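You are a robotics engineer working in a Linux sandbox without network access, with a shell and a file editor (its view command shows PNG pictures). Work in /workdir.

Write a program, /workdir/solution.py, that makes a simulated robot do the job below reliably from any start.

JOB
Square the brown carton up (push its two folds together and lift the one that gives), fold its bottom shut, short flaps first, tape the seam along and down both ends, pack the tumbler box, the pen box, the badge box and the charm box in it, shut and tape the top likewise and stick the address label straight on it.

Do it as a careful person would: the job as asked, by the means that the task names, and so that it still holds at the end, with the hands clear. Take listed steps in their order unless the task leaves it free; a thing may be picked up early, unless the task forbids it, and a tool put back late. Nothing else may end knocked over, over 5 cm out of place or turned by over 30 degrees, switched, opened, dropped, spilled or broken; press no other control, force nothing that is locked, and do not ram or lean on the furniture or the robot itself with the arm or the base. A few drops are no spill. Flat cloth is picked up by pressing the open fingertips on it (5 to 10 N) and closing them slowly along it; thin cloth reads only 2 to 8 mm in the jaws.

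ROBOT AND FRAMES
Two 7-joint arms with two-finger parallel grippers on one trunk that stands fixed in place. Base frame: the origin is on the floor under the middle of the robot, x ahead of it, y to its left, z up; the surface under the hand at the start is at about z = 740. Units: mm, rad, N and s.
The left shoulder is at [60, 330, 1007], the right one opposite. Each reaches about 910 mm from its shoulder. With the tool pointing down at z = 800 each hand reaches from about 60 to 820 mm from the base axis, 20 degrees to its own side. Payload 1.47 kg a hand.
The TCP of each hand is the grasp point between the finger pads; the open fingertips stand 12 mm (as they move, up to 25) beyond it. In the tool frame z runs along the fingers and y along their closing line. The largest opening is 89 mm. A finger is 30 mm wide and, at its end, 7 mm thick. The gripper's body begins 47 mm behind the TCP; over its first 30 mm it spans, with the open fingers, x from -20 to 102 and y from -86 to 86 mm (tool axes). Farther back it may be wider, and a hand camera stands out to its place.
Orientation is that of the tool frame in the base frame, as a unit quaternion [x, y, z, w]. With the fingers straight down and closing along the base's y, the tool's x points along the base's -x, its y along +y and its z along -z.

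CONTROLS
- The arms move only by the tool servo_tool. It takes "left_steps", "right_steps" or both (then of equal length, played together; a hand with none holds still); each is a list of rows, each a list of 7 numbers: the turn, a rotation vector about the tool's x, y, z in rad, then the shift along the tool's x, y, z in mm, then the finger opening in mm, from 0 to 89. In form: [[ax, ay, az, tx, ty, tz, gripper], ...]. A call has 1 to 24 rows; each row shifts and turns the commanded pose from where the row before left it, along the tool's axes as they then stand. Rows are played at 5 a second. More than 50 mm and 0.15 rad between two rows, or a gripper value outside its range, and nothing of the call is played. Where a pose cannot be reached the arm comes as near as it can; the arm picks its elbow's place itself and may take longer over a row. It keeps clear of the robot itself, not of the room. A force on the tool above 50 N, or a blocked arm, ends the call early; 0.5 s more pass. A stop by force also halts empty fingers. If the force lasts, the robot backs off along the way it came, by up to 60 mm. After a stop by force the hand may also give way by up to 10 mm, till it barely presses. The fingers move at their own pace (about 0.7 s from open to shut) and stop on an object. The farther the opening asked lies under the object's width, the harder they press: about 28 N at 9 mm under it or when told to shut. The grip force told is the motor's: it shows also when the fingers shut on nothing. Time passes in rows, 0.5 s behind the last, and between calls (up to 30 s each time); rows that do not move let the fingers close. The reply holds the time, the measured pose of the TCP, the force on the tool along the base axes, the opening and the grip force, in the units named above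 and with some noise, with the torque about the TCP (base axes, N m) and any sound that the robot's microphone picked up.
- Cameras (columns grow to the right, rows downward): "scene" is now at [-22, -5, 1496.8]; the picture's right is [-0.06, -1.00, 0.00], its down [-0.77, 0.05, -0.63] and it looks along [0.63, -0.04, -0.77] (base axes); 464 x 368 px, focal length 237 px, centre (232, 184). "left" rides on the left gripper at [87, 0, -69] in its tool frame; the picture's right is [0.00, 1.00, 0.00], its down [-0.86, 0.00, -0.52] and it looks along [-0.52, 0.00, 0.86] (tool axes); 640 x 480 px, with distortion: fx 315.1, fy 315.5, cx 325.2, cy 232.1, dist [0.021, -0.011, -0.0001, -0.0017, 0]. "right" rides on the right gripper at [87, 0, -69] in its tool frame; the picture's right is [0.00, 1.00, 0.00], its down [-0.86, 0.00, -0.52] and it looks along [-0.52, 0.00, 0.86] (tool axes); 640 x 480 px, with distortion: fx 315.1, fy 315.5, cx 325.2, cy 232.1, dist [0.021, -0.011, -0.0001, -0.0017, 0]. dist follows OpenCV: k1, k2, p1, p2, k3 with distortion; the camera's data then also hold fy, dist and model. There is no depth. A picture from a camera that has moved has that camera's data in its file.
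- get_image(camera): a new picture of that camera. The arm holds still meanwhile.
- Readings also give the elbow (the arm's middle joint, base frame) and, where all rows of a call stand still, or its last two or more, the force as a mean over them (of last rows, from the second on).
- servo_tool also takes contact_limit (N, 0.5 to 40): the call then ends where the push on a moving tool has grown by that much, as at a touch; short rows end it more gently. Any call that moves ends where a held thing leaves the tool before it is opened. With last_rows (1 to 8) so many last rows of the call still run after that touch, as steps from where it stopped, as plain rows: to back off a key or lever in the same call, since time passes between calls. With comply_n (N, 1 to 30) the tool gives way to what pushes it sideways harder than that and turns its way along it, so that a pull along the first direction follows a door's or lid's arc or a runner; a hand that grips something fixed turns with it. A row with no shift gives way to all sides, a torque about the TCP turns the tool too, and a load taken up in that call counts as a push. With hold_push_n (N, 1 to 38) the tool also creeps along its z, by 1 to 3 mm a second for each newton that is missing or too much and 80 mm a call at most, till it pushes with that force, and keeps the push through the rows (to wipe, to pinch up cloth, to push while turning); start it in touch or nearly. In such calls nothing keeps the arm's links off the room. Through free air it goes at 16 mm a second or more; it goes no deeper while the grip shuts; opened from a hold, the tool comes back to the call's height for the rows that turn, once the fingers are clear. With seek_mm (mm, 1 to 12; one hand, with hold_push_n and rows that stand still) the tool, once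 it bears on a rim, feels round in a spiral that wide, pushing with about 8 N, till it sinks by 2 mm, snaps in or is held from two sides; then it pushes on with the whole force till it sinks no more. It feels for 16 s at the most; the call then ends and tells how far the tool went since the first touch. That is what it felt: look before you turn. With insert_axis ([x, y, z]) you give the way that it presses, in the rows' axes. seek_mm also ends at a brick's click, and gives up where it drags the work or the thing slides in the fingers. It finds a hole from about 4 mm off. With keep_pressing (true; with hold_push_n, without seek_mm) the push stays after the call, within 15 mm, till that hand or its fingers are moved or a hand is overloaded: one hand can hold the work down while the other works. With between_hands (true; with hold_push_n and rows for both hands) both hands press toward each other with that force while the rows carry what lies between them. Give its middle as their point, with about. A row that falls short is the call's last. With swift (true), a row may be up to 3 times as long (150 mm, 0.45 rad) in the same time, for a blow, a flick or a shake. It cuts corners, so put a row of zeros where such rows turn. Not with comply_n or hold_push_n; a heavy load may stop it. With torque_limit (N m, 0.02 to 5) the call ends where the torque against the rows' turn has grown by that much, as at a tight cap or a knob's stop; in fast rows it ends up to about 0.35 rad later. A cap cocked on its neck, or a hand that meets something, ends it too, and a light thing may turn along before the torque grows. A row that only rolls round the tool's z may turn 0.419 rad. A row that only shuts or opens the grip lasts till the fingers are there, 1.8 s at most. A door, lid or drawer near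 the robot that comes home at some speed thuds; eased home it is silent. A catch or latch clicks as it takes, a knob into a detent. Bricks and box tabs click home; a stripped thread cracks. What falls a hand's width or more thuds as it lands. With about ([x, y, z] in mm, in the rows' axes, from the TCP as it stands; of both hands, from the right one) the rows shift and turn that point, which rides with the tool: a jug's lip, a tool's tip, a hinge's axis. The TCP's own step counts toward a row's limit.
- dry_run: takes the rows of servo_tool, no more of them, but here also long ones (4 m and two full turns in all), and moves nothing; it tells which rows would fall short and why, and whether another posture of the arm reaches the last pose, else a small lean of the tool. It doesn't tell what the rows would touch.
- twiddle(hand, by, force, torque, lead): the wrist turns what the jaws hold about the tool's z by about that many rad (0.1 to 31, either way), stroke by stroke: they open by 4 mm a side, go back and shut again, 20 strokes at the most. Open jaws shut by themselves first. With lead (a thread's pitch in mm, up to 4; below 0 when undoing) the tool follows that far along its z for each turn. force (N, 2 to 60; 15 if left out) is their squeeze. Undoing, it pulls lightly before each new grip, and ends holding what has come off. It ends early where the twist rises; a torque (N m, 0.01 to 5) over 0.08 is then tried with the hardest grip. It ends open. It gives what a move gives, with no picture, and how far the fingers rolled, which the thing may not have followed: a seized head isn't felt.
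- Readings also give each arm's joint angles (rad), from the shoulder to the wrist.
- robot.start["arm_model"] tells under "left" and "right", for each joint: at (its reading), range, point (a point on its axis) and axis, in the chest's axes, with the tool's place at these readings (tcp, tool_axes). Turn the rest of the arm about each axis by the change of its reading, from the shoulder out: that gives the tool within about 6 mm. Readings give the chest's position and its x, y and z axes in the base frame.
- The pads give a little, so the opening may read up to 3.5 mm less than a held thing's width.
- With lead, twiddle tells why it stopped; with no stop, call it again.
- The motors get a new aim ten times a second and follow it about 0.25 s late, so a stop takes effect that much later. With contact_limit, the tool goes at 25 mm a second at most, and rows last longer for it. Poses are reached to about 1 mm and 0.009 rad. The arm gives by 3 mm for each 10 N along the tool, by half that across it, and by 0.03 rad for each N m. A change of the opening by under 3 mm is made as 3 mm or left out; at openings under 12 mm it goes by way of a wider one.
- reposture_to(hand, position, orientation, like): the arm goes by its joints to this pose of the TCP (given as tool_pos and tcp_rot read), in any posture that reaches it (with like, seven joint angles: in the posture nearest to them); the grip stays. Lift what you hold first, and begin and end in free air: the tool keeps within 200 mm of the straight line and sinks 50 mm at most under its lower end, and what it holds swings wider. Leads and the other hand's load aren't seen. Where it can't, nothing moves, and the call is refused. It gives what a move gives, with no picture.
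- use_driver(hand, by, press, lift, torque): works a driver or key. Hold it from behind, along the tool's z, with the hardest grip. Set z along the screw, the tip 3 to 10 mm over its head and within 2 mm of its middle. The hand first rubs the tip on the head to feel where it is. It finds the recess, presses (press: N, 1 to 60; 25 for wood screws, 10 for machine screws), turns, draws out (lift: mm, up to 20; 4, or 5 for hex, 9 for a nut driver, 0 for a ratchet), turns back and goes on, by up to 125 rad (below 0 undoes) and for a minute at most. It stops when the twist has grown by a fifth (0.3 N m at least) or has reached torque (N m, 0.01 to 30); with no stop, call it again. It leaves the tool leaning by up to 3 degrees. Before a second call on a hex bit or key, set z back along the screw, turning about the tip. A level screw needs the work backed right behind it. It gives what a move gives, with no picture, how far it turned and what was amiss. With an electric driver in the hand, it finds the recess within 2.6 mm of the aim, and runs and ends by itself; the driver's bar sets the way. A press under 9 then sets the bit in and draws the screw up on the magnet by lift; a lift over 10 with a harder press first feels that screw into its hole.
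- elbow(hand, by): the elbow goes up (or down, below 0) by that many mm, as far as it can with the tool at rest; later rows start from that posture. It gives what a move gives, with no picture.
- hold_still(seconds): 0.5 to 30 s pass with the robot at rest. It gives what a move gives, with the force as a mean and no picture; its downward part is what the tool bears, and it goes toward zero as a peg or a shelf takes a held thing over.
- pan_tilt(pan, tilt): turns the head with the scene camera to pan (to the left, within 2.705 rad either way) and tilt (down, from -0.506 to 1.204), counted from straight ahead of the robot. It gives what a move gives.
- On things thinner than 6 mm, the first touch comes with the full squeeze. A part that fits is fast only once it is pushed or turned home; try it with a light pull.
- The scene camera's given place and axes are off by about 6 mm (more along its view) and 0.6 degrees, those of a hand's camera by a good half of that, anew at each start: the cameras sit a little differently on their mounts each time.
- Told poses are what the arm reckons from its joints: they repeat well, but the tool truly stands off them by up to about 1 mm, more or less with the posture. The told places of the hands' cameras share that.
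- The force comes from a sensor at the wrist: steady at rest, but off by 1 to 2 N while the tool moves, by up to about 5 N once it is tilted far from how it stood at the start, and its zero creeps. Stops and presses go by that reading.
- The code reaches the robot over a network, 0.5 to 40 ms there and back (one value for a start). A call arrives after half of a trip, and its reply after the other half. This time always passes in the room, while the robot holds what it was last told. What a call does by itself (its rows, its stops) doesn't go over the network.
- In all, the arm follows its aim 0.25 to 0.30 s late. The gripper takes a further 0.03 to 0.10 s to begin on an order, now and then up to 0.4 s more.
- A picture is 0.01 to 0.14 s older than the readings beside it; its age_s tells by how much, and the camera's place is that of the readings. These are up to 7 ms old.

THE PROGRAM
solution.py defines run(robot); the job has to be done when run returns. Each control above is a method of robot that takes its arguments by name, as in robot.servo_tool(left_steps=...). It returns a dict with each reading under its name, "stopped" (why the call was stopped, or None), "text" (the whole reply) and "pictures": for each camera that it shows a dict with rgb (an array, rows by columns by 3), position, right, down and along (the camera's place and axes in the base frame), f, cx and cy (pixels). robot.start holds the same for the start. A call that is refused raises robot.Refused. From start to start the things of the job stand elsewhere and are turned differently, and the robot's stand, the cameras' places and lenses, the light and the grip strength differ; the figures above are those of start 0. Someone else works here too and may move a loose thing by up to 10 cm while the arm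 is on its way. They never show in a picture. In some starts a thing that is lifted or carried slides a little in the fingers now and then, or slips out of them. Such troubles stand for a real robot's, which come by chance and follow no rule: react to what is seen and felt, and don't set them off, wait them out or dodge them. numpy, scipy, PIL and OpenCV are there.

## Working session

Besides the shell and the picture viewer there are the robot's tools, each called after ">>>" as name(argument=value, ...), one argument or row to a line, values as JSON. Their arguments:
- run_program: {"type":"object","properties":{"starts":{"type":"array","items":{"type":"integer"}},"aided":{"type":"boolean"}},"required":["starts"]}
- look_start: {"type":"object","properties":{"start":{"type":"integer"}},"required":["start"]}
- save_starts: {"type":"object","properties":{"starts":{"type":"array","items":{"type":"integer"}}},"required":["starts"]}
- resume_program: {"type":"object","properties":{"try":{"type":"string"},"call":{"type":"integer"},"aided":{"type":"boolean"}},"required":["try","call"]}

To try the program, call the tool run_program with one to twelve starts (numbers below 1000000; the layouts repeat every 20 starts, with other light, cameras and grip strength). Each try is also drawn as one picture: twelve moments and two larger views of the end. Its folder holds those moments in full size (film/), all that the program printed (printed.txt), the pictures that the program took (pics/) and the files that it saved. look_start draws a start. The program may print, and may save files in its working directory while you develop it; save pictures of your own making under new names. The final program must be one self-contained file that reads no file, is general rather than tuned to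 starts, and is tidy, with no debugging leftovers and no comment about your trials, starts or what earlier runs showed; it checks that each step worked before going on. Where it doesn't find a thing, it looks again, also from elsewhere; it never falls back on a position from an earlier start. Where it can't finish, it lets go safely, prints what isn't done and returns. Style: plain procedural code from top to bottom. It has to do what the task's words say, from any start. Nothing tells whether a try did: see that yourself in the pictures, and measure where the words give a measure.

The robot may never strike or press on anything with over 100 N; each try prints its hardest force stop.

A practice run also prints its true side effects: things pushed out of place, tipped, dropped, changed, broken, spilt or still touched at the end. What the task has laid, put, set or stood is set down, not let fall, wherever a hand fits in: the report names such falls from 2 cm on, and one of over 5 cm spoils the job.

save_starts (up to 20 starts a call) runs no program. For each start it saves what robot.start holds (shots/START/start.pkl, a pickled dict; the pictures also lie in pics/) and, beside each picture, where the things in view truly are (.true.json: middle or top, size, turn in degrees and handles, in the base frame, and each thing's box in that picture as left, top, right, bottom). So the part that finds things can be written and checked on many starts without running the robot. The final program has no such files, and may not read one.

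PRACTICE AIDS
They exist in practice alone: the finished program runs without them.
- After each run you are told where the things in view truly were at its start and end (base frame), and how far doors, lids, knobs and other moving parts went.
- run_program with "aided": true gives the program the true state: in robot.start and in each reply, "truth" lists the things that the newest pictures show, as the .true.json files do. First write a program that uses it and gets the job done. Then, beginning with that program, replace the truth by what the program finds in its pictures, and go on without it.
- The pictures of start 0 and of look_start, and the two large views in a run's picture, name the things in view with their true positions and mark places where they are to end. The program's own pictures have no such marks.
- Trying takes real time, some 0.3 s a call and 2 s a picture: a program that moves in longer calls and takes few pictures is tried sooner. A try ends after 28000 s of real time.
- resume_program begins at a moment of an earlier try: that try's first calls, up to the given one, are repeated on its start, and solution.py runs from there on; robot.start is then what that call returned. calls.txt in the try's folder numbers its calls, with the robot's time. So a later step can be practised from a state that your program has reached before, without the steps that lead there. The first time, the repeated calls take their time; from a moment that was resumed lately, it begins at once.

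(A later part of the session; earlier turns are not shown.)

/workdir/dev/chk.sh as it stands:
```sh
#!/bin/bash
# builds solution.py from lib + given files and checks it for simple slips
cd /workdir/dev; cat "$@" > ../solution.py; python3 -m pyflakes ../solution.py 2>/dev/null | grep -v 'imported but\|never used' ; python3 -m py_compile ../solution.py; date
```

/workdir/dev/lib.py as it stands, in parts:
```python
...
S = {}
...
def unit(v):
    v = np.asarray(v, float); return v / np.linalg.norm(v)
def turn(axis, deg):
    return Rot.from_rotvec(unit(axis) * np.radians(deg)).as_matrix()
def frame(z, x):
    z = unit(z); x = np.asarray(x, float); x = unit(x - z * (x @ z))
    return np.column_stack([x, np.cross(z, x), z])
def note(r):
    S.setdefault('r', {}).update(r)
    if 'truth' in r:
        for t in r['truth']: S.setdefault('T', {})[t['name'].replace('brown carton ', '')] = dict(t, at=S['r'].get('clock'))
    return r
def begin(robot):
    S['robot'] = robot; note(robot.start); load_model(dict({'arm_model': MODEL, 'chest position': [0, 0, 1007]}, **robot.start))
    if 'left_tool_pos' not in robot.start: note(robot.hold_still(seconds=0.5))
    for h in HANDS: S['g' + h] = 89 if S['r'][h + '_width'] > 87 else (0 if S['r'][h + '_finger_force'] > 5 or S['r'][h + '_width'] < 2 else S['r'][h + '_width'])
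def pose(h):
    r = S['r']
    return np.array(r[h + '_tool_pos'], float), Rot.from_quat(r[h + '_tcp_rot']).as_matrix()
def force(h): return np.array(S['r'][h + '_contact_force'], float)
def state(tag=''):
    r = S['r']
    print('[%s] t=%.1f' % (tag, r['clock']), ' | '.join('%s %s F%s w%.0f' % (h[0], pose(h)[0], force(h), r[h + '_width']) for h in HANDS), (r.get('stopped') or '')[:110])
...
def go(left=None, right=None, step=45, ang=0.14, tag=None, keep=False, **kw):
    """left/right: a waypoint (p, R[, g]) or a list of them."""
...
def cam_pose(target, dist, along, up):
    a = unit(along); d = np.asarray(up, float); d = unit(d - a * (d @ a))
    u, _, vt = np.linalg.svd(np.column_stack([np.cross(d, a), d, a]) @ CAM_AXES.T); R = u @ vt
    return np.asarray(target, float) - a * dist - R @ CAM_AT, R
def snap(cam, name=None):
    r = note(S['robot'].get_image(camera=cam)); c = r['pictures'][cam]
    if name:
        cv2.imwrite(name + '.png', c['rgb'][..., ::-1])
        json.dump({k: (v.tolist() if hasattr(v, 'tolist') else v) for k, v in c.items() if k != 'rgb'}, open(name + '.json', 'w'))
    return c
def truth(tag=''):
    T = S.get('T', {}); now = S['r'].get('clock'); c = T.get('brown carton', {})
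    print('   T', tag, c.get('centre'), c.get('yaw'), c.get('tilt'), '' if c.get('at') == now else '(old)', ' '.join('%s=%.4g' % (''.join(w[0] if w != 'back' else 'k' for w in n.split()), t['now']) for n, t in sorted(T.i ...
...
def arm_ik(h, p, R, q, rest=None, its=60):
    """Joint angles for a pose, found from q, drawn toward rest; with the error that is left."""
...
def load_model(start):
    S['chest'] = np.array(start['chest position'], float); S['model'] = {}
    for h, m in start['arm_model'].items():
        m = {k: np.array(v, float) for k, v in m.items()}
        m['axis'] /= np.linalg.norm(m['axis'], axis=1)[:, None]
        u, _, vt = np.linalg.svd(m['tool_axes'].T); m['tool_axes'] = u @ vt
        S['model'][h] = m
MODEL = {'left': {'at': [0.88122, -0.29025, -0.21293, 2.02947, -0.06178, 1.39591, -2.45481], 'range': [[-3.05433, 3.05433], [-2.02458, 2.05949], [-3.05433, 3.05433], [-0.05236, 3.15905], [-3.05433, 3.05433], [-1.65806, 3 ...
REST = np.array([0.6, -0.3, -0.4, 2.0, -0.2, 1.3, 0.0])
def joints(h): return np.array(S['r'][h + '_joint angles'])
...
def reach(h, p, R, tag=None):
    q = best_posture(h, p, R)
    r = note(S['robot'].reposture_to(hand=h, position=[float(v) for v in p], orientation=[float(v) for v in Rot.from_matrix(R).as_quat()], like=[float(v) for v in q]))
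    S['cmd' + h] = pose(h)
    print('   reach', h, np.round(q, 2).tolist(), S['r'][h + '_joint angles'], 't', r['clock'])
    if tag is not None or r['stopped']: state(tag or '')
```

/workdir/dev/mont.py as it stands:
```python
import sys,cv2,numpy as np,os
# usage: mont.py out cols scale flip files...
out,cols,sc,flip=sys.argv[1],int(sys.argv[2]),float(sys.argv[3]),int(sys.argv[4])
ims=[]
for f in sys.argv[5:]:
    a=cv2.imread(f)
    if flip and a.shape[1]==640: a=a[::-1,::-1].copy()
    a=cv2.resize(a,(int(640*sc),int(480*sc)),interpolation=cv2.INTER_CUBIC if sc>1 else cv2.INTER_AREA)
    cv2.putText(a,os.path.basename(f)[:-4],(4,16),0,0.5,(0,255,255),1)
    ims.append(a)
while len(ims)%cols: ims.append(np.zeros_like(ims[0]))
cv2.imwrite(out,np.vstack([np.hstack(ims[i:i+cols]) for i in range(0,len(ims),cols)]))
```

>>> resume_program(
  try="009_start0",
  call=21,
  aided=true,
)

```text
start 0: the program ran to its end; ended at 57 s after 23 calls; force stops 2, the hardest at 76 N; side effects: oc carton right is still touched; oc carton back is still touched; picture: runs/011_start0/film.png
truly, at the start (base frame, mm): brown carton middle [440.0, -160.0, 742.0], turned -90.0 degrees; tumbler box middle [538.0, 242.0, 768.0], turned -148.0 degrees; brown carton inside top [395.0, -160.0, 828.0], turned -90.0 degrees; pen box middle [388.0, 87.0, 752.0], turned -77.0 degrees; badge box middle [618.0, -77.0, 755.0], turned 21.0 degrees; charm box middle [511.0, 8.0, 752.0], turned 122.0 degrees; address label middle [650.0, 75.0, 830.0], turned -90.0 degrees; brown carton back bottom flap middle [346.0, -330.0, 752.0], turned to 0.0 degrees (shut 90.0, open 0.0); brown carton back wall middle [440.0, -330.0, 752.0], turned to 178.0 degrees (shut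 90.0, open 0.0); brown carton front bottom flap middle [346.0, -160.0, 742.0], turned to 0.0 degrees (shut 90.0, open 0.0); brown carton left bottom flap middle [350.0, -125.0, 749.0], turned to 0.0 degrees (shut 90.0, open 0.0); brown carton left wall middle [440.0, -125.0, 749.0], turned to 2.0 degrees (shut 90.0, open 0.0); brown carton back top flap middle [534.0, -330.0, 752.0], turned to 0.0 degrees (shut 90.0, open 0.0); brown carton front top flap middle [534.0, -160.0, 742.0], turned to 0.0 degrees (shut 90.0, open 0.0); brown carton left top flap middle [530.0, -125.0, 749.0], turned to 0.0 degrees (shut 90.0, open 0.0); label block middle [650.0, 75.0, 785.0], turned -90.0 degrees
truly, at the end (base frame, mm): brown carton middle [440.0, -331.0, 742.0], turned -90.0 degrees; tumbler box middle [538.0, 242.0, 768.0], turned -148.0 degrees; pen box middle [388.0, 87.0, 752.0], turned -77.0 degrees; badge box middle [618.0, -77.0, 755.0], turned 21.0 degrees; charm box middle [511.0, 8.0, 752.0], turned 122.0 degrees; brown carton right wall middle [439.0, -451.0, 829.0], turned to 91.2 degrees (shut 90.0, open 0.0); brown carton back wall middle [440.0, -328.0, 915.0], turned to 88.8 degrees (shut 90.0, open 0.0); brown carton right top flap middle [529.0, -452.0, 829.0], turned to -0.0 degrees (shut 90.0, open 0.0); brown carton right bottom flap middle [349.0, -451.0, 829.0], turned to -0.0 degrees (shut 90.0, open 0.0); brown carton back top flap middle [534.0, -328.0, 915.0], turned to 0.0 degrees (shut 90.0, open 0.0); brown carton back bottom flap middle [346.0, -327.0, 915.0], turned to 0.0 degrees (shut 90.0, open 0.0); blue tape gun middle [474.0, -591.0, 769.0], turned 10.0 degrees; brown carton front top flap middle [534.0, -332.0, 742.0], turned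 to 0.3 degrees (shut 90.0, open 0.0); brown carton front bottom flap middle [346.0, -331.0, 742.0], turned to 0.1 degrees (shut 90.0, open 0.0); brown carton left wall middle [441.0, -208.0, 829.0], turned to 91.2 degrees (shut 90.0, open 0.0); brown carton left bottom flap middle [351.0, -207.0, 829.0], turned to 0.0 degrees (shut 90.0, open 0.0)
truly, parts that move: brown carton back bottom flap turns from 90 (shut) to 0 (open) degrees: 0 at the start, 0 to 0 on the way, 0 at the end; brown carton back wall turns from 90 (shut) to 0 (open) degrees: 178 at the start, 45 to 178 on the way, 88.8 at the end; brown carton front bottom flap turns from 90 (shut) to 0 (open) degrees: 0 at the start, 0 to 0.1 on the way, 0.1 at the end; brown carton left bottom flap turns from 90 (shut) to 0 (open) degrees: 0 at the start, 0 to 0 on the way, 0 at the end; brown carton left wall turns from 90 (shut) to 0 (open) degrees: 2 at the start, 2 to 135 on the way, 91.2 at the end; brown carton back top flap turns from 90 (shut) to 0 (open) degrees: 0 at the start, 0 to 0 on the way, 0 at the end; brown carton front top flap turns from 90 (shut) to 0 (open) degrees: 0 at the start, 0 to 0.3 on the way, 0.3 at the end; brown carton left top flap turns from 90 (shut) to 0 (open) degrees: 0 at the start, 0 to 0 on the way, 0 at the end
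964.7] F[-0.4 -0.2  0. ] w0 | r [ 440.4 -446.4  934.2] F[-2.1 -1.3  7.6] w0 
   T  [440.0, -328.0, 742.0] -90.0 0  kbf=0 ktf=0 kw=88.4 fbf=0.1 ftf=0.3 lw=91.6 rbf=-0 rtf=-0 rw=91.6
[(110, 1, 3)] t=45.6 l [440.5  16.8 964.8] F[-0.2 -0.4 -0.1] w0 | r [ 440.3 -389.   923.3] F[-2.1  0.8  6.5] w0 
   T  [440.0, -328.0, 742.0] -90.0 0  kbf=0 ktf=0 kw=68.5 fbf=0.1 ftf=0.3 ltf=0 lw=111.5 rbf=-0 rtf=-0 rw=111.5
[(130, 0, 3)] t=47.4 l [440.6  16.7 964.8] F[-0.3 -0.1 -0.2] w0 | r [ 440.4 -339.5  891.9] F[0.5 0.6 2.6] w0 
   T  [440.0, -332.0, 742.0] -90.0 0  kbf=0 ktf=0 kw=47.9 fbf=0.1 ftf=0.3 ltf=0 lw=132.1 rbf=-0 rtf=-0 rw=132.1
[(150, 0, 2)] t=48.9 l [440.8  16.9 964.8] F[ 0.3 -0.3 -0.3] w0 | r [ 445.6 -318.8  886.2] F[-2.   0.   4.2] w0 stopped in row 5 (right hand): the force on the tool passed its limit at 76 N (the readings are from after the
   T  [446.0, -317.0, 742.0] -90.0 0  kbf=0 ktf=0 kw=45 fbf=0.1 ftf=0.3 ltf=0 lw=135 rbf=-0 rtf=-0 rw=135
[(140, 0, 0)] t=50.2 l [440.8  17.  964.8] F[-0.1 -0.5 -0.2] w0 | r [ 446.4 -318.2  886.2] F[-1.2  0.   2.9] w0 stopped in row 4 (right hand): the force on the tool passed its limit at 61 N (the readings are from after the
   T  [447.0, -317.0, 742.0] -90.0 0  kbf=0 ktf=0 kw=45 fbf=0.1 ftf=0.3 ltf=0 lw=135 rbf=-0 rtf=-0 rw=135
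[(130, 0, 0)] t=51.5 l [440.7  16.9 964.8] F[-0.1 -0.5 -0.1] w0 | r [ 439.3 -341.2  894.4] F[-0.2 -0.4  0.9] w0 
   T  [440.0, -330.0, 742.0] -90.0 0  kbf=0 ktf=0 kw=49.2 fbf=0.1 ftf=0.3 ltf=0 lw=130.8 rbf=-0 rtf=-0 rw=130.8
[(120, 0, 0)] t=52.9 l [440.8  16.9 964.8] F[ 0.  -0.4 -0.1] w0 | r [ 439.6 -365.6  911. ] F[-0.4  0.   1.4] w0 
   T  [440.0, -331.0, 742.0] -90.0 0  kbf=0 ktf=0 kw=59 fbf=0.1 ftf=0.3 ltf=0 lw=121 rbf=-0 rtf=-0 rw=121
[(110, 0, 0)] t=54.2 l [440.7  16.9 964.8] F[ 0.  -0.4  0. ] w0 | r [ 439.7 -392.5  923.7] F[-1.2  0.1  2. ] w0 
   T  [440.0, -331.0, 742.0] -90.0 0  kbf=0 ktf=0 kw=68.8 fbf=0.1 ftf=0.3 ltf=0 lw=111.2 rbf=-0 rtf=-0 rw=111.2
[(100, 0, 0)] t=55.6 l [440.7  16.9 964.8] F[-0.2 -0.4 -0.1] w0 | r [ 439.4 -420.8  931.4] F[-0.8  0.1  3.1] w0 
   T  [440.0, -331.0, 742.0] -90.0 0  kbf=0 ktf=0 kw=78.8 fbf=0.1 ftf=0.3 lw=101.2 rbf=-0 rtf=-0 rw=101.2
[(90, 0, 0)] t=56.9 l [440.7  16.9 964.8] F[-0.1 -0.5  0. ] w0 | r [ 439.5 -451.   934.5] F[-0.4 -0.2  3.6] w0 
   T  [440.0, -331.0, 742.0] -90.0 0  kbf=0 ktf=0 kw=88.8 fbf=0.1 ftf=0.3 lw=91.2 rbf=-0 rtf=-0 rw=91.2
   T  [440.0, -331.0, 742.0] -90.0 0  kbf=0 ktf=0 kw=88.8 fbf=0.1 ftf=0.3 lbf=0 lw=91.2 rbf=-0 rtf=-0 rw=91.2
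```

```bash
cd /workdir/dev && grep -v '^   T' ../runs/011_start0/printed.txt | head -8 | cut -c1-130; grep '^   T' ../runs/011_start0/printed.txt | head -5;  tr '\n' ';' < ../runs/011_start0/calls.txt | cut -c 400-; cat > e8.py <<'E'
def run(robot):
    begin(robot); state('begin')
    RD = frame(-Z, X)
    def right(th, pre, down=0, yB=-449):
        t = np.radians(th)
        g = np.radians(np.clip((th - 20) * 0.6, 0, 38)); R = frame([0, -np.sin(g), -np.cos(g)], X)
        inner = np.array([0, np.cos(g), -np.sin(g)])
        corner = np.array([440, yB - 170 * np.cos(t) - 3.5 * np.sin(t) + pre, 743.5 + 170 * np.sin(t) + 1.5 - down])
        return (corner - 12 * inner - 15.5 * R[:, 2], R, 0)
    S['cmdright'] = right(130, 0, 3, -447)[:2]
    def relax(tag):
        # give way along the arc with the finger lifted a little, so that the carton follows by its own spring
        for th in (115, 100, 90, 80, 70, 60):
            go(right=right(th, -2, -2), step=12, keep=True); truth('%s %d F=%s' % (tag, th, force('right')))
        note(robot.hold_still(seconds=3)); truth('rest')
    relax('a')
    go(right=[right(th, 2, 1) for th in (65, 70, 80)] + [right(th, 2, 3) for th in (90, 100, 110, 120, 129)], step=12, keep=True, tag='again'); truth()
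    for k in range(3):
        note(robot.hold_still(seconds=4)); state('hold'); truth()
    relax('b')
    snap('left', 'l3'); snap('scene', 's3'); truth()
E
./chk.sh lib.py e8.py
```

```text
[begin] t=31.8 l [440.8 -30.2 767.1] F[ 0.   1.9 -0.2] w0 | r [ 439.5 -458.7  766.5] F[ 0.  -3.2  0.1] w0 
[(7, 13)] t=34.5 l [442.6 -31.  766.9] F[-2.9 21.1  7.4] w0 | r [ 440.1 -456.6  782.8] F[ -0.2 -19.2   1.5] w0 
[(20, 5)] t=36.1 l [442.  -38.7 766.4] F[-0.7 10.7  2.6] w0 | r [ 440.7 -459.7  819.3] F[-0.2 -9.6  0.7] w0 
[(60, 4)] t=38.7 l [ 441.  -102.4  765.7] F[ 0.2  4.  -1.7] w0 | r [ 440.6 -451.8  912.3] F[-0.2 -4.2  3.7] w0 
[(90, 3)] t=40.9 l [ 439.9 -183.   764.5] F[-0.3  1.  -1.4] w0 | r [ 440.3 -446.6  934.3] F[-0.3 -1.5  2.8] w0 
[down] t=41.7 l [ 439.9 -183.1  764.9] F[-0.1  0.  -0.6] w0 | r [ 440.3 -446.6  934.3] F[-2.7 -1.4  7.7] w0 
[left away] t=43.8 l [440.3  16.5 964.7] F[-0.4 -0.2  0. ] w0 | r [ 440.4 -446.4  934.2] F[-2.1 -1.3  7.6] w0 
[(110, 1, 3)] t=45.6 l [440.5  16.8 964.8] F[-0.2 -0.4 -0.1] w0 | r [ 440.3 -389.   923.3] F[-2.1  0.8  6.5] w0 
   T  [442.0, -155.0, 742.0] -90.0 0  kw=172.6 fbf=0 ftf=0 lbf=0 ltf=0 lw=7.4 rbf=-0 rtf=-0 rw=7.4
   T  [441.0, -164.0, 747.0] -90.0 2  kw=165.5 fbf=0 ftf=0 lbf=0 ltf=0 lw=14.5 rbf=-0 rtf=-0 rw=14.5
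   T  [441.0, -241.0, 745.0] -90.0 1  kbf=0 ktf=0 kw=118.2 ftf=0.3 lbf=0 ltf=0 lw=61.9 rbf=-0 rtf=-0 rw=61.8
   T  [440.0, -328.0, 742.0] -90.0 0  kbf=0 ktf=0 kw=88.5 ftf=0.3 lbf=0 ltf=0 lw=91.5 rbf=-0 rtf=-0 rw=91.5
   T  [440.0, -328.0, 742.0] -90.0 0  kbf=0 ktf=0 kw=88.5 ftf=0.3 lbf=0 ltf=0 lw=91.5 rbf=-0 rtf=-0 rw=91.5
 servo_tool;21 31.8 s servo_tool;22 34.5 s servo_tool;23 34.6 s get_image;24 36.1 s servo_tool;25 36.2 s get_image;26 38.7 s servo_tool;27 38.8 s get_image;28 40.9 s servo_tool;29 40.9 s get_image;30 41.7 s servo_tool;31 41.7 s get_image;32 43.8 s servo_tool;33 43.9 s get_image;34 45.6 s servo_tool;35 47.4 s servo_tool;36 48.9 s servo_tool;37 50.2 s servo_tool;38 51.5 s servo_tool;39 52.9 s servo_tool;40 54.2 s servo_tool;41 55.6 s servo_tool;42 56.9 s servo_tool;43 57.0 s get_image;44 57.0 s get_image;
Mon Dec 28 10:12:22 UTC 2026
```

>>> resume_program(
  try="011_start0",
  call=35,
  aided=true,
)

```text
start 0: the program ran to its end; ended at 88 s after 20 calls; force stops 0; side effects: none; picture: runs/012_start0/film.png
truly, at the start (base frame, mm): brown carton middle [440.0, -160.0, 742.0], turned -90.0 degrees; tumbler box middle [538.0, 242.0, 768.0], turned -148.0 degrees; brown carton inside top [395.0, -160.0, 828.0], turned -90.0 degrees; pen box middle [388.0, 87.0, 752.0], turned -77.0 degrees; badge box middle [618.0, -77.0, 755.0], turned 21.0 degrees; charm box middle [511.0, 8.0, 752.0], turned 122.0 degrees; address label middle [650.0, 75.0, 830.0], turned -90.0 degrees; brown carton back bottom flap middle [346.0, -330.0, 752.0], turned to 0.0 degrees (shut 90.0, open 0.0); brown carton back wall middle [440.0, -330.0, 752.0], turned to 178.0 degrees (shut 90.0, open 0.0); brown carton front bottom flap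 middle [346.0, -160.0, 742.0], turned to 0.0 degrees (shut 90.0, open 0.0); brown carton left bottom flap middle [350.0, -125.0, 749.0], turned to 0.0 degrees (shut 90.0, open 0.0); brown carton left wall middle [440.0, -125.0, 749.0], turned to 2.0 degrees (shut 90.0, open 0.0); brown carton back top flap middle [534.0, -330.0, 752.0], turned to 0.0 degrees (shut 90.0, open 0.0); brown carton front top flap middle [534.0, -160.0, 742.0], turned to 0.0 degrees (shut 90.0, open 0.0); brown carton left top flap middle [530.0, -125.0, 749.0], turned to 0.0 degrees (shut 90.0, open 0.0); label block middle [650.0, 75.0, 785.0], turned -90.0 degrees
truly, at the end (base frame, mm): brown carton middle [440.0, -334.0, 742.0], turned -90.0 degrees; tumbler box middle [538.0, 242.0, 768.0], turned -148.0 degrees; pen box middle [388.0, 87.0, 752.0], turned -77.0 degrees; badge box middle [618.0, -77.0, 755.0], turned 21.0 degrees; charm box middle [511.0, 8.0, 752.0], turned 122.0 degrees; brown carton right wall middle [441.0, -462.0, 828.0], turned to 85.3 degrees (shut 90.0, open 0.0); brown carton right bottom flap middle [351.0, -462.0, 828.0], turned to 0.0 degrees (shut 90.0, open 0.0); brown carton right top flap middle [530.0, -462.0, 828.0], turned to -0.0 degrees (shut 90.0, open 0.0); blue tape gun middle [474.0, -591.0, 769.0], turned 10.0 degrees; brown carton back wall middle [440.0, -347.0, 915.0], turned to 94.7 degrees (shut 90.0, open 0.0); brown carton back bottom flap middle [346.0, -347.0, 915.0], turned to 0.0 degrees (shut 90.0, open 0.0); brown carton back top flap middle [534.0, -347.0, 915.0], turned to 0.0 degrees (shut 90.0, open 0.0); brown carton left wall middle [440.0, -218.0, 829.0], turned to 85.3 degrees (shut 90.0, open 0.0); label block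 middle [650.0, 75.0, 785.0], turned -90.0 degrees; brown carton left top flap middle [530.0, -218.0, 829.0], turned to -0.0 degrees (shut 90.0, open 0.0); brown carton front bottom flap middle [346.0, -334.0, 742.0], turned to 0.0 degrees (shut 90.0, open 0.0)
truly, parts that move: brown carton back bottom flap turns from 90 (shut) to 0 (open) degrees: 0 at the start, 0 to 0 on the way, 0 at the end; brown carton back wall turns from 90 (shut) to 0 (open) degrees: 178 at the start, 47.9 to 178 on the way, 94.7 at the end; brown carton front bottom flap turns from 90 (shut) to 0 (open) degrees: 0 at the start, 0 to 0.1 on the way, 0 at the end; brown carton left bottom flap turns from 90 (shut) to 0 (open) degrees: 0 at the start, 0 to 0 on the way, -0 at the end; brown carton left wall turns from 90 (shut) to 0 (open) degrees: 2 at the start, 2 to 132.1 on the way, 85.3 at the end; brown carton back top flap turns from 90 (shut) to 0 (open) degrees: 0 at the start, 0 to 0 on the way, 0 at the end; brown carton front top flap turns from 90 (shut) to 0 (open) degrees: 0 at the start, 0 to 0.3 on the way, 0.3 at the end; brown carton left top flap turns from 90 (shut) to 0 (open) degrees: 0 at the start, 0 to 0 on the way, -0 at the end
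tf=0 lw=115.3 rtf=-0 rw=115.3
   T a 100 F=[-0.1 -0.4  0.6] [440.0, -334.0, 742.0] -90.0 0  kbf=0 ktf=0 kw=79.8 fbf=0.1 ftf=0.3 lw=100.2 rtf=-0 rw=100.2
   T a 90 F=[-0.6 -0.7  0.5] [440.0, -334.0, 742.0] -90.0 0  kbf=0 ktf=0 kw=89.6 fbf=0.1 ftf=0.3 lw=90.4 rtf=-0 rw=90.4
   T a 80 F=[-0.3 -0.2  0.6] [440.0, -334.0, 742.0] -90.0 0  kbf=0 ktf=0 kw=99.6 fbf=0.1 ftf=0.3 lw=80.4 rtf=-0 rw=80.4
   T a 70 F=[-0.1 -0.3  0.4] [440.0, -334.0, 742.0] -90.0 0  kbf=0 ktf=0 kw=109.5 fbf=0.1 ftf=0.3 lw=70.5 rtf=-0 rw=70.5
   T a 60 F=[-0.2  0.   0.4] [440.0, -334.0, 742.0] -90.0 0  kbf=0 ktf=0 kw=116.3 fbf=0.1 ftf=0.3 lw=63.7 rtf=-0 rw=63.7
   T rest [440.0, -334.0, 742.0] -90.0 0  kbf=0 ktf=0 kw=116.7 fbf=0.1 ftf=0.3 lw=63.3 rtf=-0 rw=63.3
[again] t=63.4 l [440.7  16.7 964.9] F[-0.2 -0.4  0. ] w0 | r [ 439.6 -341.4  893.2] F[-0.4 -0.5  1.4] w0 
   T  [440.0, -332.0, 742.0] -90.0 0  kbf=0 ktf=0 kw=48.6 fbf=0.1 ftf=0.3 lbf=0 lw=131.4 rtf=-0 rw=131.4
[hold] t=67.9 l [440.7  16.7 964.9] F[-0.2 -0.4  0. ] w0 | r [ 439.6 -341.6  893.3] F[-0.6 -0.3  1.2] w0 
   T  [440.0, -332.0, 742.0] -90.0 0  kbf=0 ktf=0 kw=48.6 fbf=0.1 ftf=0.3 lbf=0 lw=131.4 rtf=-0 rw=131.4
[hold] t=72.4 l [440.7  16.7 964.9] F[-0.2 -0.3  0. ] w0 | r [ 439.6 -341.6  893.3] F[-0.7 -0.3  1.2] w0 
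   T  [440.0, -332.0, 742.0] -90.0 0  kbf=0 ktf=0 kw=48.6 fbf=0.1 ftf=0.3 lbf=-0 lw=131.4 rtf=-0 rw=131.4
[hold] t=77.0 l [440.7  16.7 964.9] F[-0.1 -0.2  0. ] w0 | r [ 439.6 -341.6  893.3] F[-0.7 -0.4  1.3] w0 
   T  [440.0, -332.0, 742.0] -90.0 0  kbf=0 ktf=0 kw=48.6 fbf=0 ftf=0.3 lbf=-0 lw=131.4 rtf=-0 rw=131.4
   T b 115 F=[-0.6 -0.6  0.6] [440.0, -334.0, 742.0] -90.0 0  kbf=0 ktf=0 kw=64.5 fbf=0 ftf=0.3 lbf=-0 lw=115.5 rtf=-0 rw=115.5
   T b 100 F=[-0.2 -0.3  0.5] [440.0, -334.0, 742.0] -90.0 0  kbf=0 ktf=0 kw=79.6 fbf=0 ftf=0.3 lw=100.4 rtf=-0 rw=100.4
   T b 90 F=[-0.4 -0.2  0.7] [440.0, -334.0, 742.0] -90.0 0  kbf=0 ktf=0 kw=89.7 fbf=0 ftf=0.3 lw=90.3 rtf=-0 rw=90.3
   T b 80 F=[-0.3 -0.2  0.4] [440.0, -334.0, 742.0] -90.0 0  kbf=0 ktf=0 kw=94.3 fbf=0 ftf=0.3 lw=85.7 rtf=-0 rw=85.7
   T b 70 F=[-0.1 -0.4  0.2] [440.0, -334.0, 742.0] -90.0 0  kbf=0 ktf=0 kw=94.7 fbf=0 ftf=0.3 lw=85.3 rtf=-0 rw=85.3
   T b 60 F=[ 0.  -0.1  0.4] [440.0, -334.0, 742.0] -90.0 0  kbf=0 ktf=0 kw=94.7 fbf=0 ltf=-0 lw=85.3 rtf=-0 rw=85.3
   T rest [440.0, -334.0, 742.0] -90.0 0  kbf=0 ktf=0 kw=94.7 fbf=0 ltf=-0 lw=85.3 rtf=-0 rw=85.3
   T  [440.0, -334.0, 742.0] -90.0 0  kbf=0 ktf=0 kw=94.7 fbf=0 ltf=-0 lw=85.3 rbf=0 rtf=-0 rw=85.3
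```

```bash
cd /workdir/runs; cut -c1-150 012_start0/printed.txt | head -14
```

```text
[begin] t=47.4 l [440.7  16.7 964.9] F[-0.3 -0.1 -0.2] w0 | r [ 440.3 -339.3  892. ] F[0.5 0.6 2.6] w0 
   T a 115 F=[ 0.2 -0.6  0.9] [440.0, -334.0, 742.0] -90.0 0  kbf=0 ktf=0 kw=64.7 fbf=0.1 ftf=0.3 ltf=0 lw=115.3 rtf=-0 rw=115.3
   T a 100 F=[-0.1 -0.4  0.6] [440.0, -334.0, 742.0] -90.0 0  kbf=0 ktf=0 kw=79.8 fbf=0.1 ftf=0.3 lw=100.2 rtf=-0 rw=100.2
   T a 90 F=[-0.6 -0.7  0.5] [440.0, -334.0, 742.0] -90.0 0  kbf=0 ktf=0 kw=89.6 fbf=0.1 ftf=0.3 lw=90.4 rtf=-0 rw=90.4
   T a 80 F=[-0.3 -0.2  0.6] [440.0, -334.0, 742.0] -90.0 0  kbf=0 ktf=0 kw=99.6 fbf=0.1 ftf=0.3 lw=80.4 rtf=-0 rw=80.4
   T a 70 F=[-0.1 -0.3  0.4] [440.0, -334.0, 742.0] -90.0 0  kbf=0 ktf=0 kw=109.5 fbf=0.1 ftf=0.3 lw=70.5 rtf=-0 rw=70.5
   T a 60 F=[-0.2  0.   0.4] [440.0, -334.0, 742.0] -90.0 0  kbf=0 ktf=0 kw=116.3 fbf=0.1 ftf=0.3 lw=63.7 rtf=-0 rw=63.7
   T rest [440.0, -334.0, 742.0] -90.0 0  kbf=0 ktf=0 kw=116.7 fbf=0.1 ftf=0.3 lw=63.3 rtf=-0 rw=63.3
[again] t=63.4 l [440.7  16.7 964.9] F[-0.2 -0.4  0. ] w0 | r [ 439.6 -341.4  893.2] F[-0.4 -0.5  1.4] w0 
   T  [440.0, -332.0, 742.0] -90.0 0  kbf=0 ktf=0 kw=48.6 fbf=0.1 ftf=0.3 lbf=0 lw=131.4 rtf=-0 rw=131.4
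[hold] t=67.9 l [440.7  16.7 964.9] F[-0.2 -0.4  0. ] w0 | r [ 439.6 -341.6  893.3] F[-0.6 -0.3  1.2] w0 
   T  [440.0, -332.0, 742.0] -90.0 0  kbf=0 ktf=0 kw=48.6 fbf=0.1 ftf=0.3 lbf=0 lw=131.4 rtf=-0 rw=131.4
[hold] t=72.4 l [440.7  16.7 964.9] F[-0.2 -0.3  0. ] w0 | r [ 439.6 -341.6  893.3] F[-0.7 -0.3  1.2] w0 
   T  [440.0, -332.0, 742.0] -90.0 0  kbf=0 ktf=0 kw=48.6 fbf=0.1 ftf=0.3 lbf=-0 lw=131.4 rtf=-0 rw=131.4
```

```bash
cd /workdir/dev && cat > e9.py <<'E'
def gun_pose(roller, t, alpha):
    a = np.radians(alpha); t = unit(t)
    u = -np.cos(a) * t - np.sin(a) * Z; v = -np.sin(a) * t + np.cos(a) * Z; w = np.cross(u, v)
    return np.asarray(roller, float) - 192 * u + 33.5 * v - 2.5 * w, frame(-w, u * SIGN)
SIGN = 1
def tq(h): return np.round(S['r'][h + '_torque'], 2).tolist()
def run(robot):
    begin(robot)
    u = turn(Z, 10) @ X; v = np.cross(Z, u); roller = np.array([474, -591, 771.5]) + 141.5 * u - 50.5 * v
    grip = roller - 192 * u + 33.5 * v - 2.5 * Z; RG = frame(-Z, u)
    reach('right', grip + 130 * Z, RG)
    go(right=(grip + 130 * Z, RG, 50))
    go(right=(grip + Z, RG, 50), step=30, tag='down')
    go(right=(grip + Z, RG, 0), tag='grip'); print(S['r']['right_width'], S['r']['right_finger_force'])
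    snap('right', 'r0')
    go(right=(grip + 30 * Z, RG, 0), step=8); note(robot.hold_still(seconds=1)); state('lifted'); print(tq('right'), S['T']['blue tape gun'])
    go(right=(grip + 200 * Z, RG, 0), step=30); snap('right', 'r1'); print(tq('right'), S['T']['blue tape gun'])
    p, R = gun_pose([550, -330, 800], -X, 70)
    q = joints('right'); p0, R0 = pose('right')
    go(right=(p + 60 * Z, R), tag='turned'); print(S['r']['right_joint angles'], tq('right'))
    reach('left', *cam_pose([480, -330, 800], 300, [0, -1, -0.35], Z))
    snap('left', 'l0'); print(S['T']['blue tape gun'])
    go(right=gun_pose([550, -330, 775], -X, 70), tag='near')
    go(right=gun_pose([550, -330, 755], -X, 70), step=3, contact_limit=5, tag='touch')
    z = pose('right')[0][2] - gun_pose([550, -330, 0], -X, 70)[0][2]; print('roller z', z)
    go(right=gun_pose([550, -330, z - 3], -X, 70), keep=True, tag='press'); print(tq('right')); snap('left', 'l1')
    for x in (540, 520, 490, 450):
        r = go(right=gun_pose([x, -330, z - 3], -X, 70), keep=True, step=8, tag='roll %d' % x); print(tq('right'), r['text'].split('head pan')[1][20:]); truth()
    snap('left', 'l2')
    for dz in (5, 15, 30):
        r = go(right=gun_pose([450, -330, z + dz], -X, 70), keep=True, step=5, tag='lift %d' % dz); print(tq('right'), r['text'].split('head pan')[1][20:]); truth()
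    snap('left', 'l3'); print(S['T'].keys())
E
./chk.sh lib.py e9.py
```

```text
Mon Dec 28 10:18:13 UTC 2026
```

>>> run_program(
  starts=[0],
  aided=true,
)

```text
start 0: the program ran to its end; ended at 31 s after 25 calls; force stops 0; side effects: oc gun is still touched; picture: runs/013_start0/film.png
truly, at the start (base frame, mm): brown carton middle [440.0, -160.0, 742.0], turned -90.0 degrees; tumbler box middle [538.0, 242.0, 768.0], turned -148.0 degrees; brown carton inside top [395.0, -160.0, 828.0], turned -90.0 degrees; pen box middle [388.0, 87.0, 752.0], turned -77.0 degrees; badge box middle [618.0, -77.0, 755.0], turned 21.0 degrees; charm box middle [511.0, 8.0, 752.0], turned 122.0 degrees; address label middle [650.0, 75.0, 830.0], turned -90.0 degrees; brown carton back bottom flap middle [346.0, -330.0, 752.0], turned to 0.0 degrees (shut 90.0, open 0.0); brown carton back wall middle [440.0, -330.0, 752.0], turned to 178.0 degrees (shut 90.0, open 0.0); brown carton front bottom flap middle [346.0, -160.0, 742.0], turned to 0.0 degrees (shut 90.0, open 0.0); brown carton left bottom flap middle [350.0, -125.0, 749.0], turned to 0.0 degrees (shut 90.0, open 0.0); brown carton left wall middle [440.0, -125.0, 749.0], turned to 2.0 degrees (shut 90.0, open 0.0); brown carton back top flap middle [534.0, -330.0, 752.0], turned to 0.0 degrees (shut 90.0, open 0.0); brown carton front top flap middle [534.0, -160.0, 742.0], turned to 0.0 degrees (shut 90.0, open 0.0); brown carton left top flap middle [530.0, -125.0, 749.0], turned to 0.0 degrees (shut 90.0, open 0.0); label block middle [650.0, 75.0, 785.0], turned -90.0 degrees
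truly, at the end (base frame, mm): tumbler box middle [538.0, 242.0, 768.0], turned -148.0 degrees; brown carton inside top [395.0, -160.0, 829.0], turned -90.0 degrees; pen box middle [388.0, 87.0, 752.0], turned -77.0 degrees; badge box middle [618.0, -77.0, 755.0], turned 21.0 degrees; charm box middle [511.0, 8.0, 752.0], turned 122.0 degrees; blue tape gun middle [451.0, -319.0, 944.0], turned 27.0 degrees; brown carton left wall middle [440.0, -125.0, 749.0], turned to 2.0 degrees (shut 90.0, open 0.0); brown carton left top flap middle [530.0, -125.0, 749.0], turned to 0.0 degrees (shut 90.0, open 0.0); brown carton front top flap middle [534.0, -160.0, 742.0], turned to -0.0 degrees (shut 90.0, open 0.0); brown carton left bottom flap middle [350.0, -125.0, 749.0], turned to 0.0 degrees (shut 90.0, open 0.0); brown carton front bottom flap middle [346.0, -160.0, 742.0], turned to -0.0 degrees (shut 90.0, open 0.0); brown carton back wall middle [440.0, -330.0, 752.0], turned to 178.0 degrees (shut 90.0, open 0.0); brown carton back top flap middle [534.0, -330.0, 751.0], turned to 0.4 degrees (shut 90.0, open 0.0); brown carton back bottom flap middle [346.0, -330.0, 752.0], turned to 0.0 degrees (shut 90.0, open 0.0); label block middle [650.0, 75.0, 785.0], turned -90.0 degrees; leaflet middle [829.0, -245.0, 873.0], turned -90.0 degrees
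truly, parts that move: brown carton back bottom flap turns from 90 (shut) to 0 (open) degrees: 0 at the start, 0 to 0 on the way, 0 at the end; brown carton back wall turns from 90 (shut) to 0 (open) degrees: 178 at the start, 178 to 178 on the way, 178 at the end; brown carton front bottom flap turns from 90 (shut) to 0 (open) degrees: 0 at the start, 0 to 0 on the way, -0 at the end; brown carton left bottom flap turns from 90 (shut) to 0 (open) degrees: 0 at the start, 0 to 0 on the way, 0 at the end; brown carton left wall turns from 90 (shut) to 0 (open) degrees: 2 at the start, 2 to 2 on the way, 2 at the end; brown carton back top flap turns from 90 (shut) to 0 (open) degrees: 0 at the start, 0 to 0.4 on the way, 0.4 at the end; brown carton front top flap turns from 90 (shut) to 0 (open) degrees: 0 at the start, 0 to 0 on the way, -0 at the end; brown carton left top flap turns from 90 (shut) to 0 (open) degrees: 0 at the start, 0 to 0 on the way, 0 at the end
20.0, 'tilt': 97, 'foot_top_z': [840.0, 1176.0], 'handles': [[503.0, -333.0, 1090.0]], 'at': 19.8}
[near] t=20.8 l [ 479.9 -157.7  901.8] F[-0.4 -0.3  0. ] w89 | r [ 516.4 -326.3  966.9] F[-0.1 -0.2 -4.1] w22 
[touch] t=22.2 l [ 480.  -157.8  901.7] F[0. 0. 0.] w89 | r [ 515.4 -327.5  960.2] F[-0.4 -0.5 -2.7] w22 stopped in row 5 (right hand): the force on the tool changed by as much as was asked; the commanded pose now l
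roller z 768.3213420076958
[press] t=23.0 l [ 479.9 -157.7  901.8] F[-0.1 -0.1 -0.1] w89 | r [ 516.3 -327.8  960. ] F[-1.1 -0.8  3.4] w22 
[0.08, 0.03, -0.04]
[roll 540] t=24.0 l [ 480.  -157.7  901.8] F[-0.1 -0.2 -0.1] w89 | r [ 506.8 -327.3  959.5] F[ 0.3 -0.6  3.1] w22 
[0.1, -0.29, -0.08] 83]
   T  [440.0, -160.0, 742.0] -90.0 0 (old) kbf=0 ktf=0.4 kw=178 fbf=0 ftf=0 lbf=0 ltf=0 lw=2
[roll 520] t=25.2 l [ 480.  -157.7  901.8] F[-0.1  0.   0. ] w89 | r [ 486.2 -327.3  959.7] F[ 0.3 -0.6  2.7] w22 
[0.08, -0.26, -0.09] 83]
   T  [440.0, -160.0, 742.0] -90.0 0 (old) kbf=0 ktf=0.4 kw=178 fbf=0 ftf=0 lbf=0 ltf=0 lw=2
[roll 490] t=26.5 l [ 480.  -157.7  901.8] F[-0.1 -0.1  0. ] w89 | r [ 456.4 -327.4  960. ] F[ 0.2 -0.4  3. ] w22 
[0.13, -0.28, -0.09] 83]
   T  [440.0, -160.0, 742.0] -90.0 0 (old) kbf=0 ktf=0.4 kw=178 fbf=-0 ftf=0 lbf=0 ltf=0 lw=2
[roll 450] t=28.1 l [ 480.  -157.8  901.8] F[-0.1 -0.2 -0.1] w89 | r [ 417.  -326.8  959.8] F[ 0.5 -0.6  4. ] w22 
[0.1, -0.32, -0.07] 83]
   T  [440.0, -160.0, 742.0] -90.0 0 (old) kbf=0 ktf=0.4 kw=178 fbf=-0 ftf=0 lbf=0 ltf=0 lw=2
[lift 5] t=29.1 l [ 480.1 -157.8  901.7] F[-0.1 -0.2 -0.1] w89 | r [ 416.6 -327.   964.7] F[-0.6 -0.4 -4.5] w22 
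[0.01, 0.16, -0.09] 83]
   T  [440.0, -160.0, 742.0] -90.0 0 (old) kbf=0 ktf=0.4 kw=178 fbf=-0 ftf=-0 lbf=0 ltf=0 lw=2
[lift 15] t=30.0 l [ 480.  -157.8  901.7] F[0.  0.  0.1] w89 | r [ 416.3 -327.2  974.8] F[-0.7 -0.5 -4.4] w22 
[0.0, 0.17, -0.1] 83]
   T  [440.0, -160.0, 742.0] -90.0 0 (old) kbf=0 ktf=0.4 kw=178 fbf=-0 ftf=-0 lbf=0 ltf=0 lw=2
[lift 30] t=31.2 l [ 480.1 -157.8  901.7] F[-0.2 -0.3  0. ] w89 | r [ 416.8 -327.3  989.7] F[-0.6 -0.5 -4.4] w22 
[-0.02, 0.17, -0.07] 83]
   T  [440.0, -160.0, 742.0] -90.0 0 (old) kbf=0 ktf=0.4 kw=178 fbf=-0 ftf=-0 lbf=0 ltf=0 lw=2
dict_keys(['brown carton', 'tumbler box', 'inside', 'pen box', 'badge box', 'charm box', 'address label', 'back bottom flap', 'back wall', 'front bottom flap', 'left bottom flap', 'left wall', 'back top flap', 'front top flap', 'left top flap', 'label block', 'blue tape gun', 'leaflet'])
```

```bash
cd /workdir/runs/013_start0; cut -c1-170 printed.txt | head -16; python3 /workdir/dev/mont.py /workdir/tmp/a.png 3 0.9 1 r0.png r1.png l0.png l1.png l2.png l3.png
```

```text
   reach right [0.08, 0.09, -0.76, 2.17, 0.08, 0.91, -0.9] [0.037, 0.096, -0.714, 2.162, 0.082, 0.913, -0.902] t 2.5
[down] t=5.4 l [ 379.4   96.6 1072.4] F[-0.4  0.  -0.2] w89 | r [ 426.4 -616.6  769.5] F[ 0.  -0.2  0.4] w50 
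[grip] t=6.1 l [ 379.4   96.6 1072.5] F[-0.5  0.  -0.2] w89 | r [ 427.3 -616.4  770.7] F[ 0.  -0.5  0.1] w22 
22.1 27.9
[lifted] t=9.0 l [ 379.5   96.5 1072.4] F[-0.2 -0.2 -0.1] w89 | r [ 427.2 -616.9  799.2] F[-0.1  0.  -4.3] w22 
[-0.14, 0.26, 0.0] {'name': 'blue tape gun', 'centre': [475.0, -591.0, 796.0], 'size': [307.0, 125.0, 58.0], 'yaw': 10.0, 'tilt': 2, 'foot_top_z': [762.0, 830.0], 'handle
[-0.15, 0.29, 0.0] {'name': 'blue tape gun', 'centre': [476.0, -590.0, 964.0], 'size': [307.0, 125.0, 58.0], 'yaw': 10.0, 'tilt': 4, 'foot_top_z': [923.0, 1004.0], 'handl
[turned] t=14.4 l [ 379.5   96.4 1072.5] F[-0.5 -0.3  0.2] w89 | r [ 516.9 -328.1 1051.5] F[-0.7 -0.5 -4.7] w22 
[-0.049, 0.436, -0.592, 1.871, 1.335, 2.164, 0.405] [0.03, 0.17, -0.09]
   reach left [0.61, 0.42, 0.18, 1.87, 0.89, 0.53, 1.61] [0.627, 0.417, 0.161, 1.866, 0.902, 0.543, 1.614] t 19.8
{'name': 'blue tape gun', 'centre': [551.0, -321.0, 1008.0], 'size': [307.0, 125.0, 58.0], 'yaw': 20.0, 'tilt': 97, 'foot_top_z': [840.0, 1176.0], 'handles': [[503.0, -33
[near] t=20.8 l [ 479.9 -157.7  901.8] F[-0.4 -0.3  0. ] w89 | r [ 516.4 -326.3  966.9] F[-0.1 -0.2 -4.1] w22 
[touch] t=22.2 l [ 480.  -157.8  901.7] F[0. 0. 0.] w89 | r [ 515.4 -327.5  960.2] F[-0.4 -0.5 -2.7] w22 stopped in row 5 (right hand): the force on the tool changed by a
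roller z 768.3213420076958
[press] t=23.0 l [ 479.9 -157.7  901.8] F[-0.1 -0.1 -0.1] w89 | r [ 516.3 -327.8  960. ] F[-1.1 -0.8  3.4] w22 
[0.08, 0.03, -0.04]
```

View /workdir/tmp/a.png

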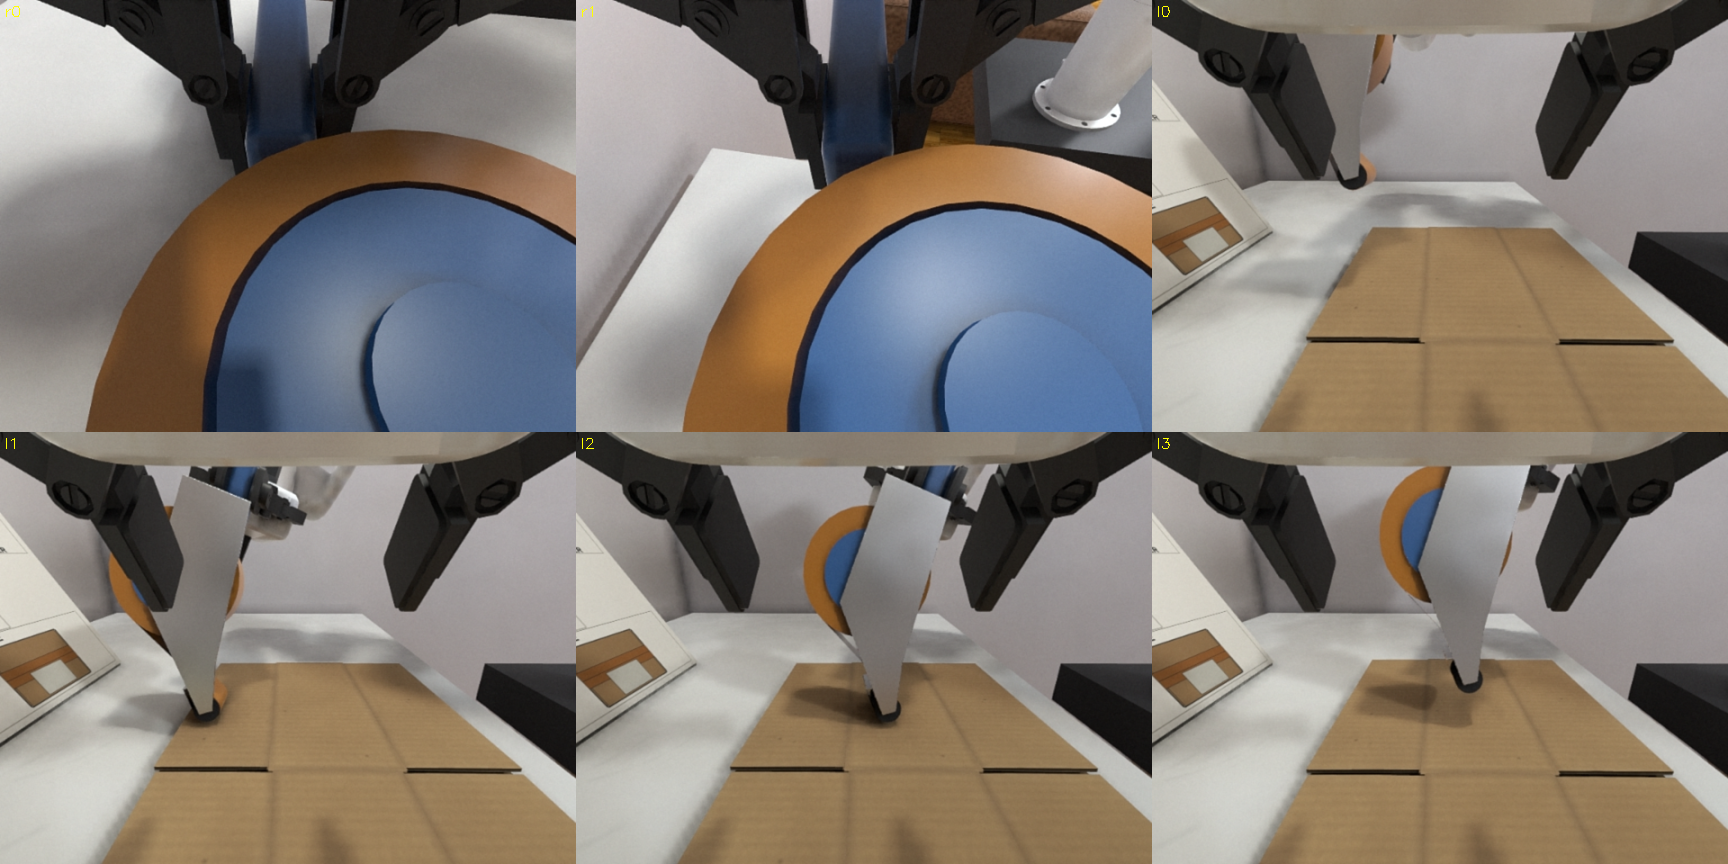

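```bash
cd /workdir/dev && cat > k2.py <<'E'
exec(open('/workdir/dev/lib.py').read())
np.set_printoptions(precision=2)
load_model({'arm_model':MODEL,'chest position':[0,0,1007]})
def gun_pose(roller, t, alpha, delta=0, sign=1):
    a = np.radians(alpha); t = unit(t); d=np.radians(delta)
    u = -np.cos(a) * t - np.sin(a) * Z; v = -np.sin(a) * t + np.cos(a) * Z; w = np.cross(u, v)
    return np.asarray(roller, float) - 187 * u + 33.5 * v - 2.5 * w, frame(-w*np.cos(d)+u*np.sin(d), u * sign)
def path(c,t,top,delta,sign):
    c=np.array([c[0],c[1],top]); P=[]
    for s,dz,a in [(-135,-45,82),(-135,0,80),(-120,12,78),(-40,12,70),(40,12,60),(120,12,45),(135,0,40),(135,-50,40),(135,-50,55)]:
        P.append(gun_pose(c+s*t+dz*Z,t,a,delta,sign))
    return P
def follow(h,P):
    lim=S['model'][h]['range']; best=None
    for q5 in (-1.5,0,1.5):
      for q7 in (-1.5,1.5):
        q0=REST.copy(); q0[4]=q5; q0[6]=q7
        q,e=arm_ik(h,*P[0],q0,q0,its=40); Q=[]; E=0
        if e>1: continue
        for p,R in P:
            q,e=arm_ik(h,p,R,q); Q.append(q); E=max(E,e)
        Q=np.array(Q); m=np.minimum(Q-lim[:,0],lim[:,1]-Q).min(0)
        m[3]=min(m[3],(Q[:,3]-0.45).min())
        sc=m.min()-E
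        if best is None or sc>best[0]: best=(sc,m.argmin()+1,Q)
    return best or (-9,0,None)
if __name__=='__main__':
  for az,delta in [(90,0),(90,30),(70,0),(180,0),(205,0),(225,0),(225,30),(245,30),(270,60),(200,30)]:
    t=turn(Z,az)@X; out=[]
    for c in [(430,-150),(430,-300),(500,-150),(500,-300),(580,-150),(580,-300)]:
        r=[follow('right',path(c,t,top,delta,1)) for top in (929,848)]
        r=min(r,key=lambda a:a[0]); out.append('%5.2f(j%d)'%(max(r[0],-9),r[1]))
    print(az,delta,' '.join(out),flush=True)
E
time python3 k2.py
```

```text
90 0 -0.23(j4) -0.14(j4) -0.04(j5) -3.15(j6)  0.00(j5) -9.00(j1)
90 30 -0.07(j4)  0.14(j4)  0.28(j4)  0.28(j4)  0.59(j4)  0.52(j4)
70 0 -0.01(j4) -9.00(j0)  0.10(j4) -0.12(j5)  0.34(j4)  0.06(j5)
180 0 -7.86(j5)  0.21(j4) -0.14(j4)  0.42(j4)  0.29(j4)  0.28(j4)
205 0  0.43(j4)  0.59(j6)  0.55(j4)  0.32(j4) -9.00(j0) -9.00(j0)
225 0  0.63(j6)  0.47(j6) -9.00(j0) -9.00(j0) -9.00(j0) -9.00(j0)
225 30  0.55(j4)  0.59(j4) -9.00(j0) -9.00(j0) -9.00(j0) -9.00(j0)
245 30  0.25(j4)  0.41(j4) -9.00(j0) -9.00(j0) -9.00(j0) -9.00(j0)
270 60  0.55(j4)  0.20(j4) -9.00(j4) -9.00(j4) -9.00(j0) -9.00(j4)
200 30 -0.12(j4)  0.44(j4)  0.09(j4)  0.41(j4) -9.00(j0) -9.00(j0)
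real	0m12.085s
user	0m11.626s
sys	0m0.163s
```

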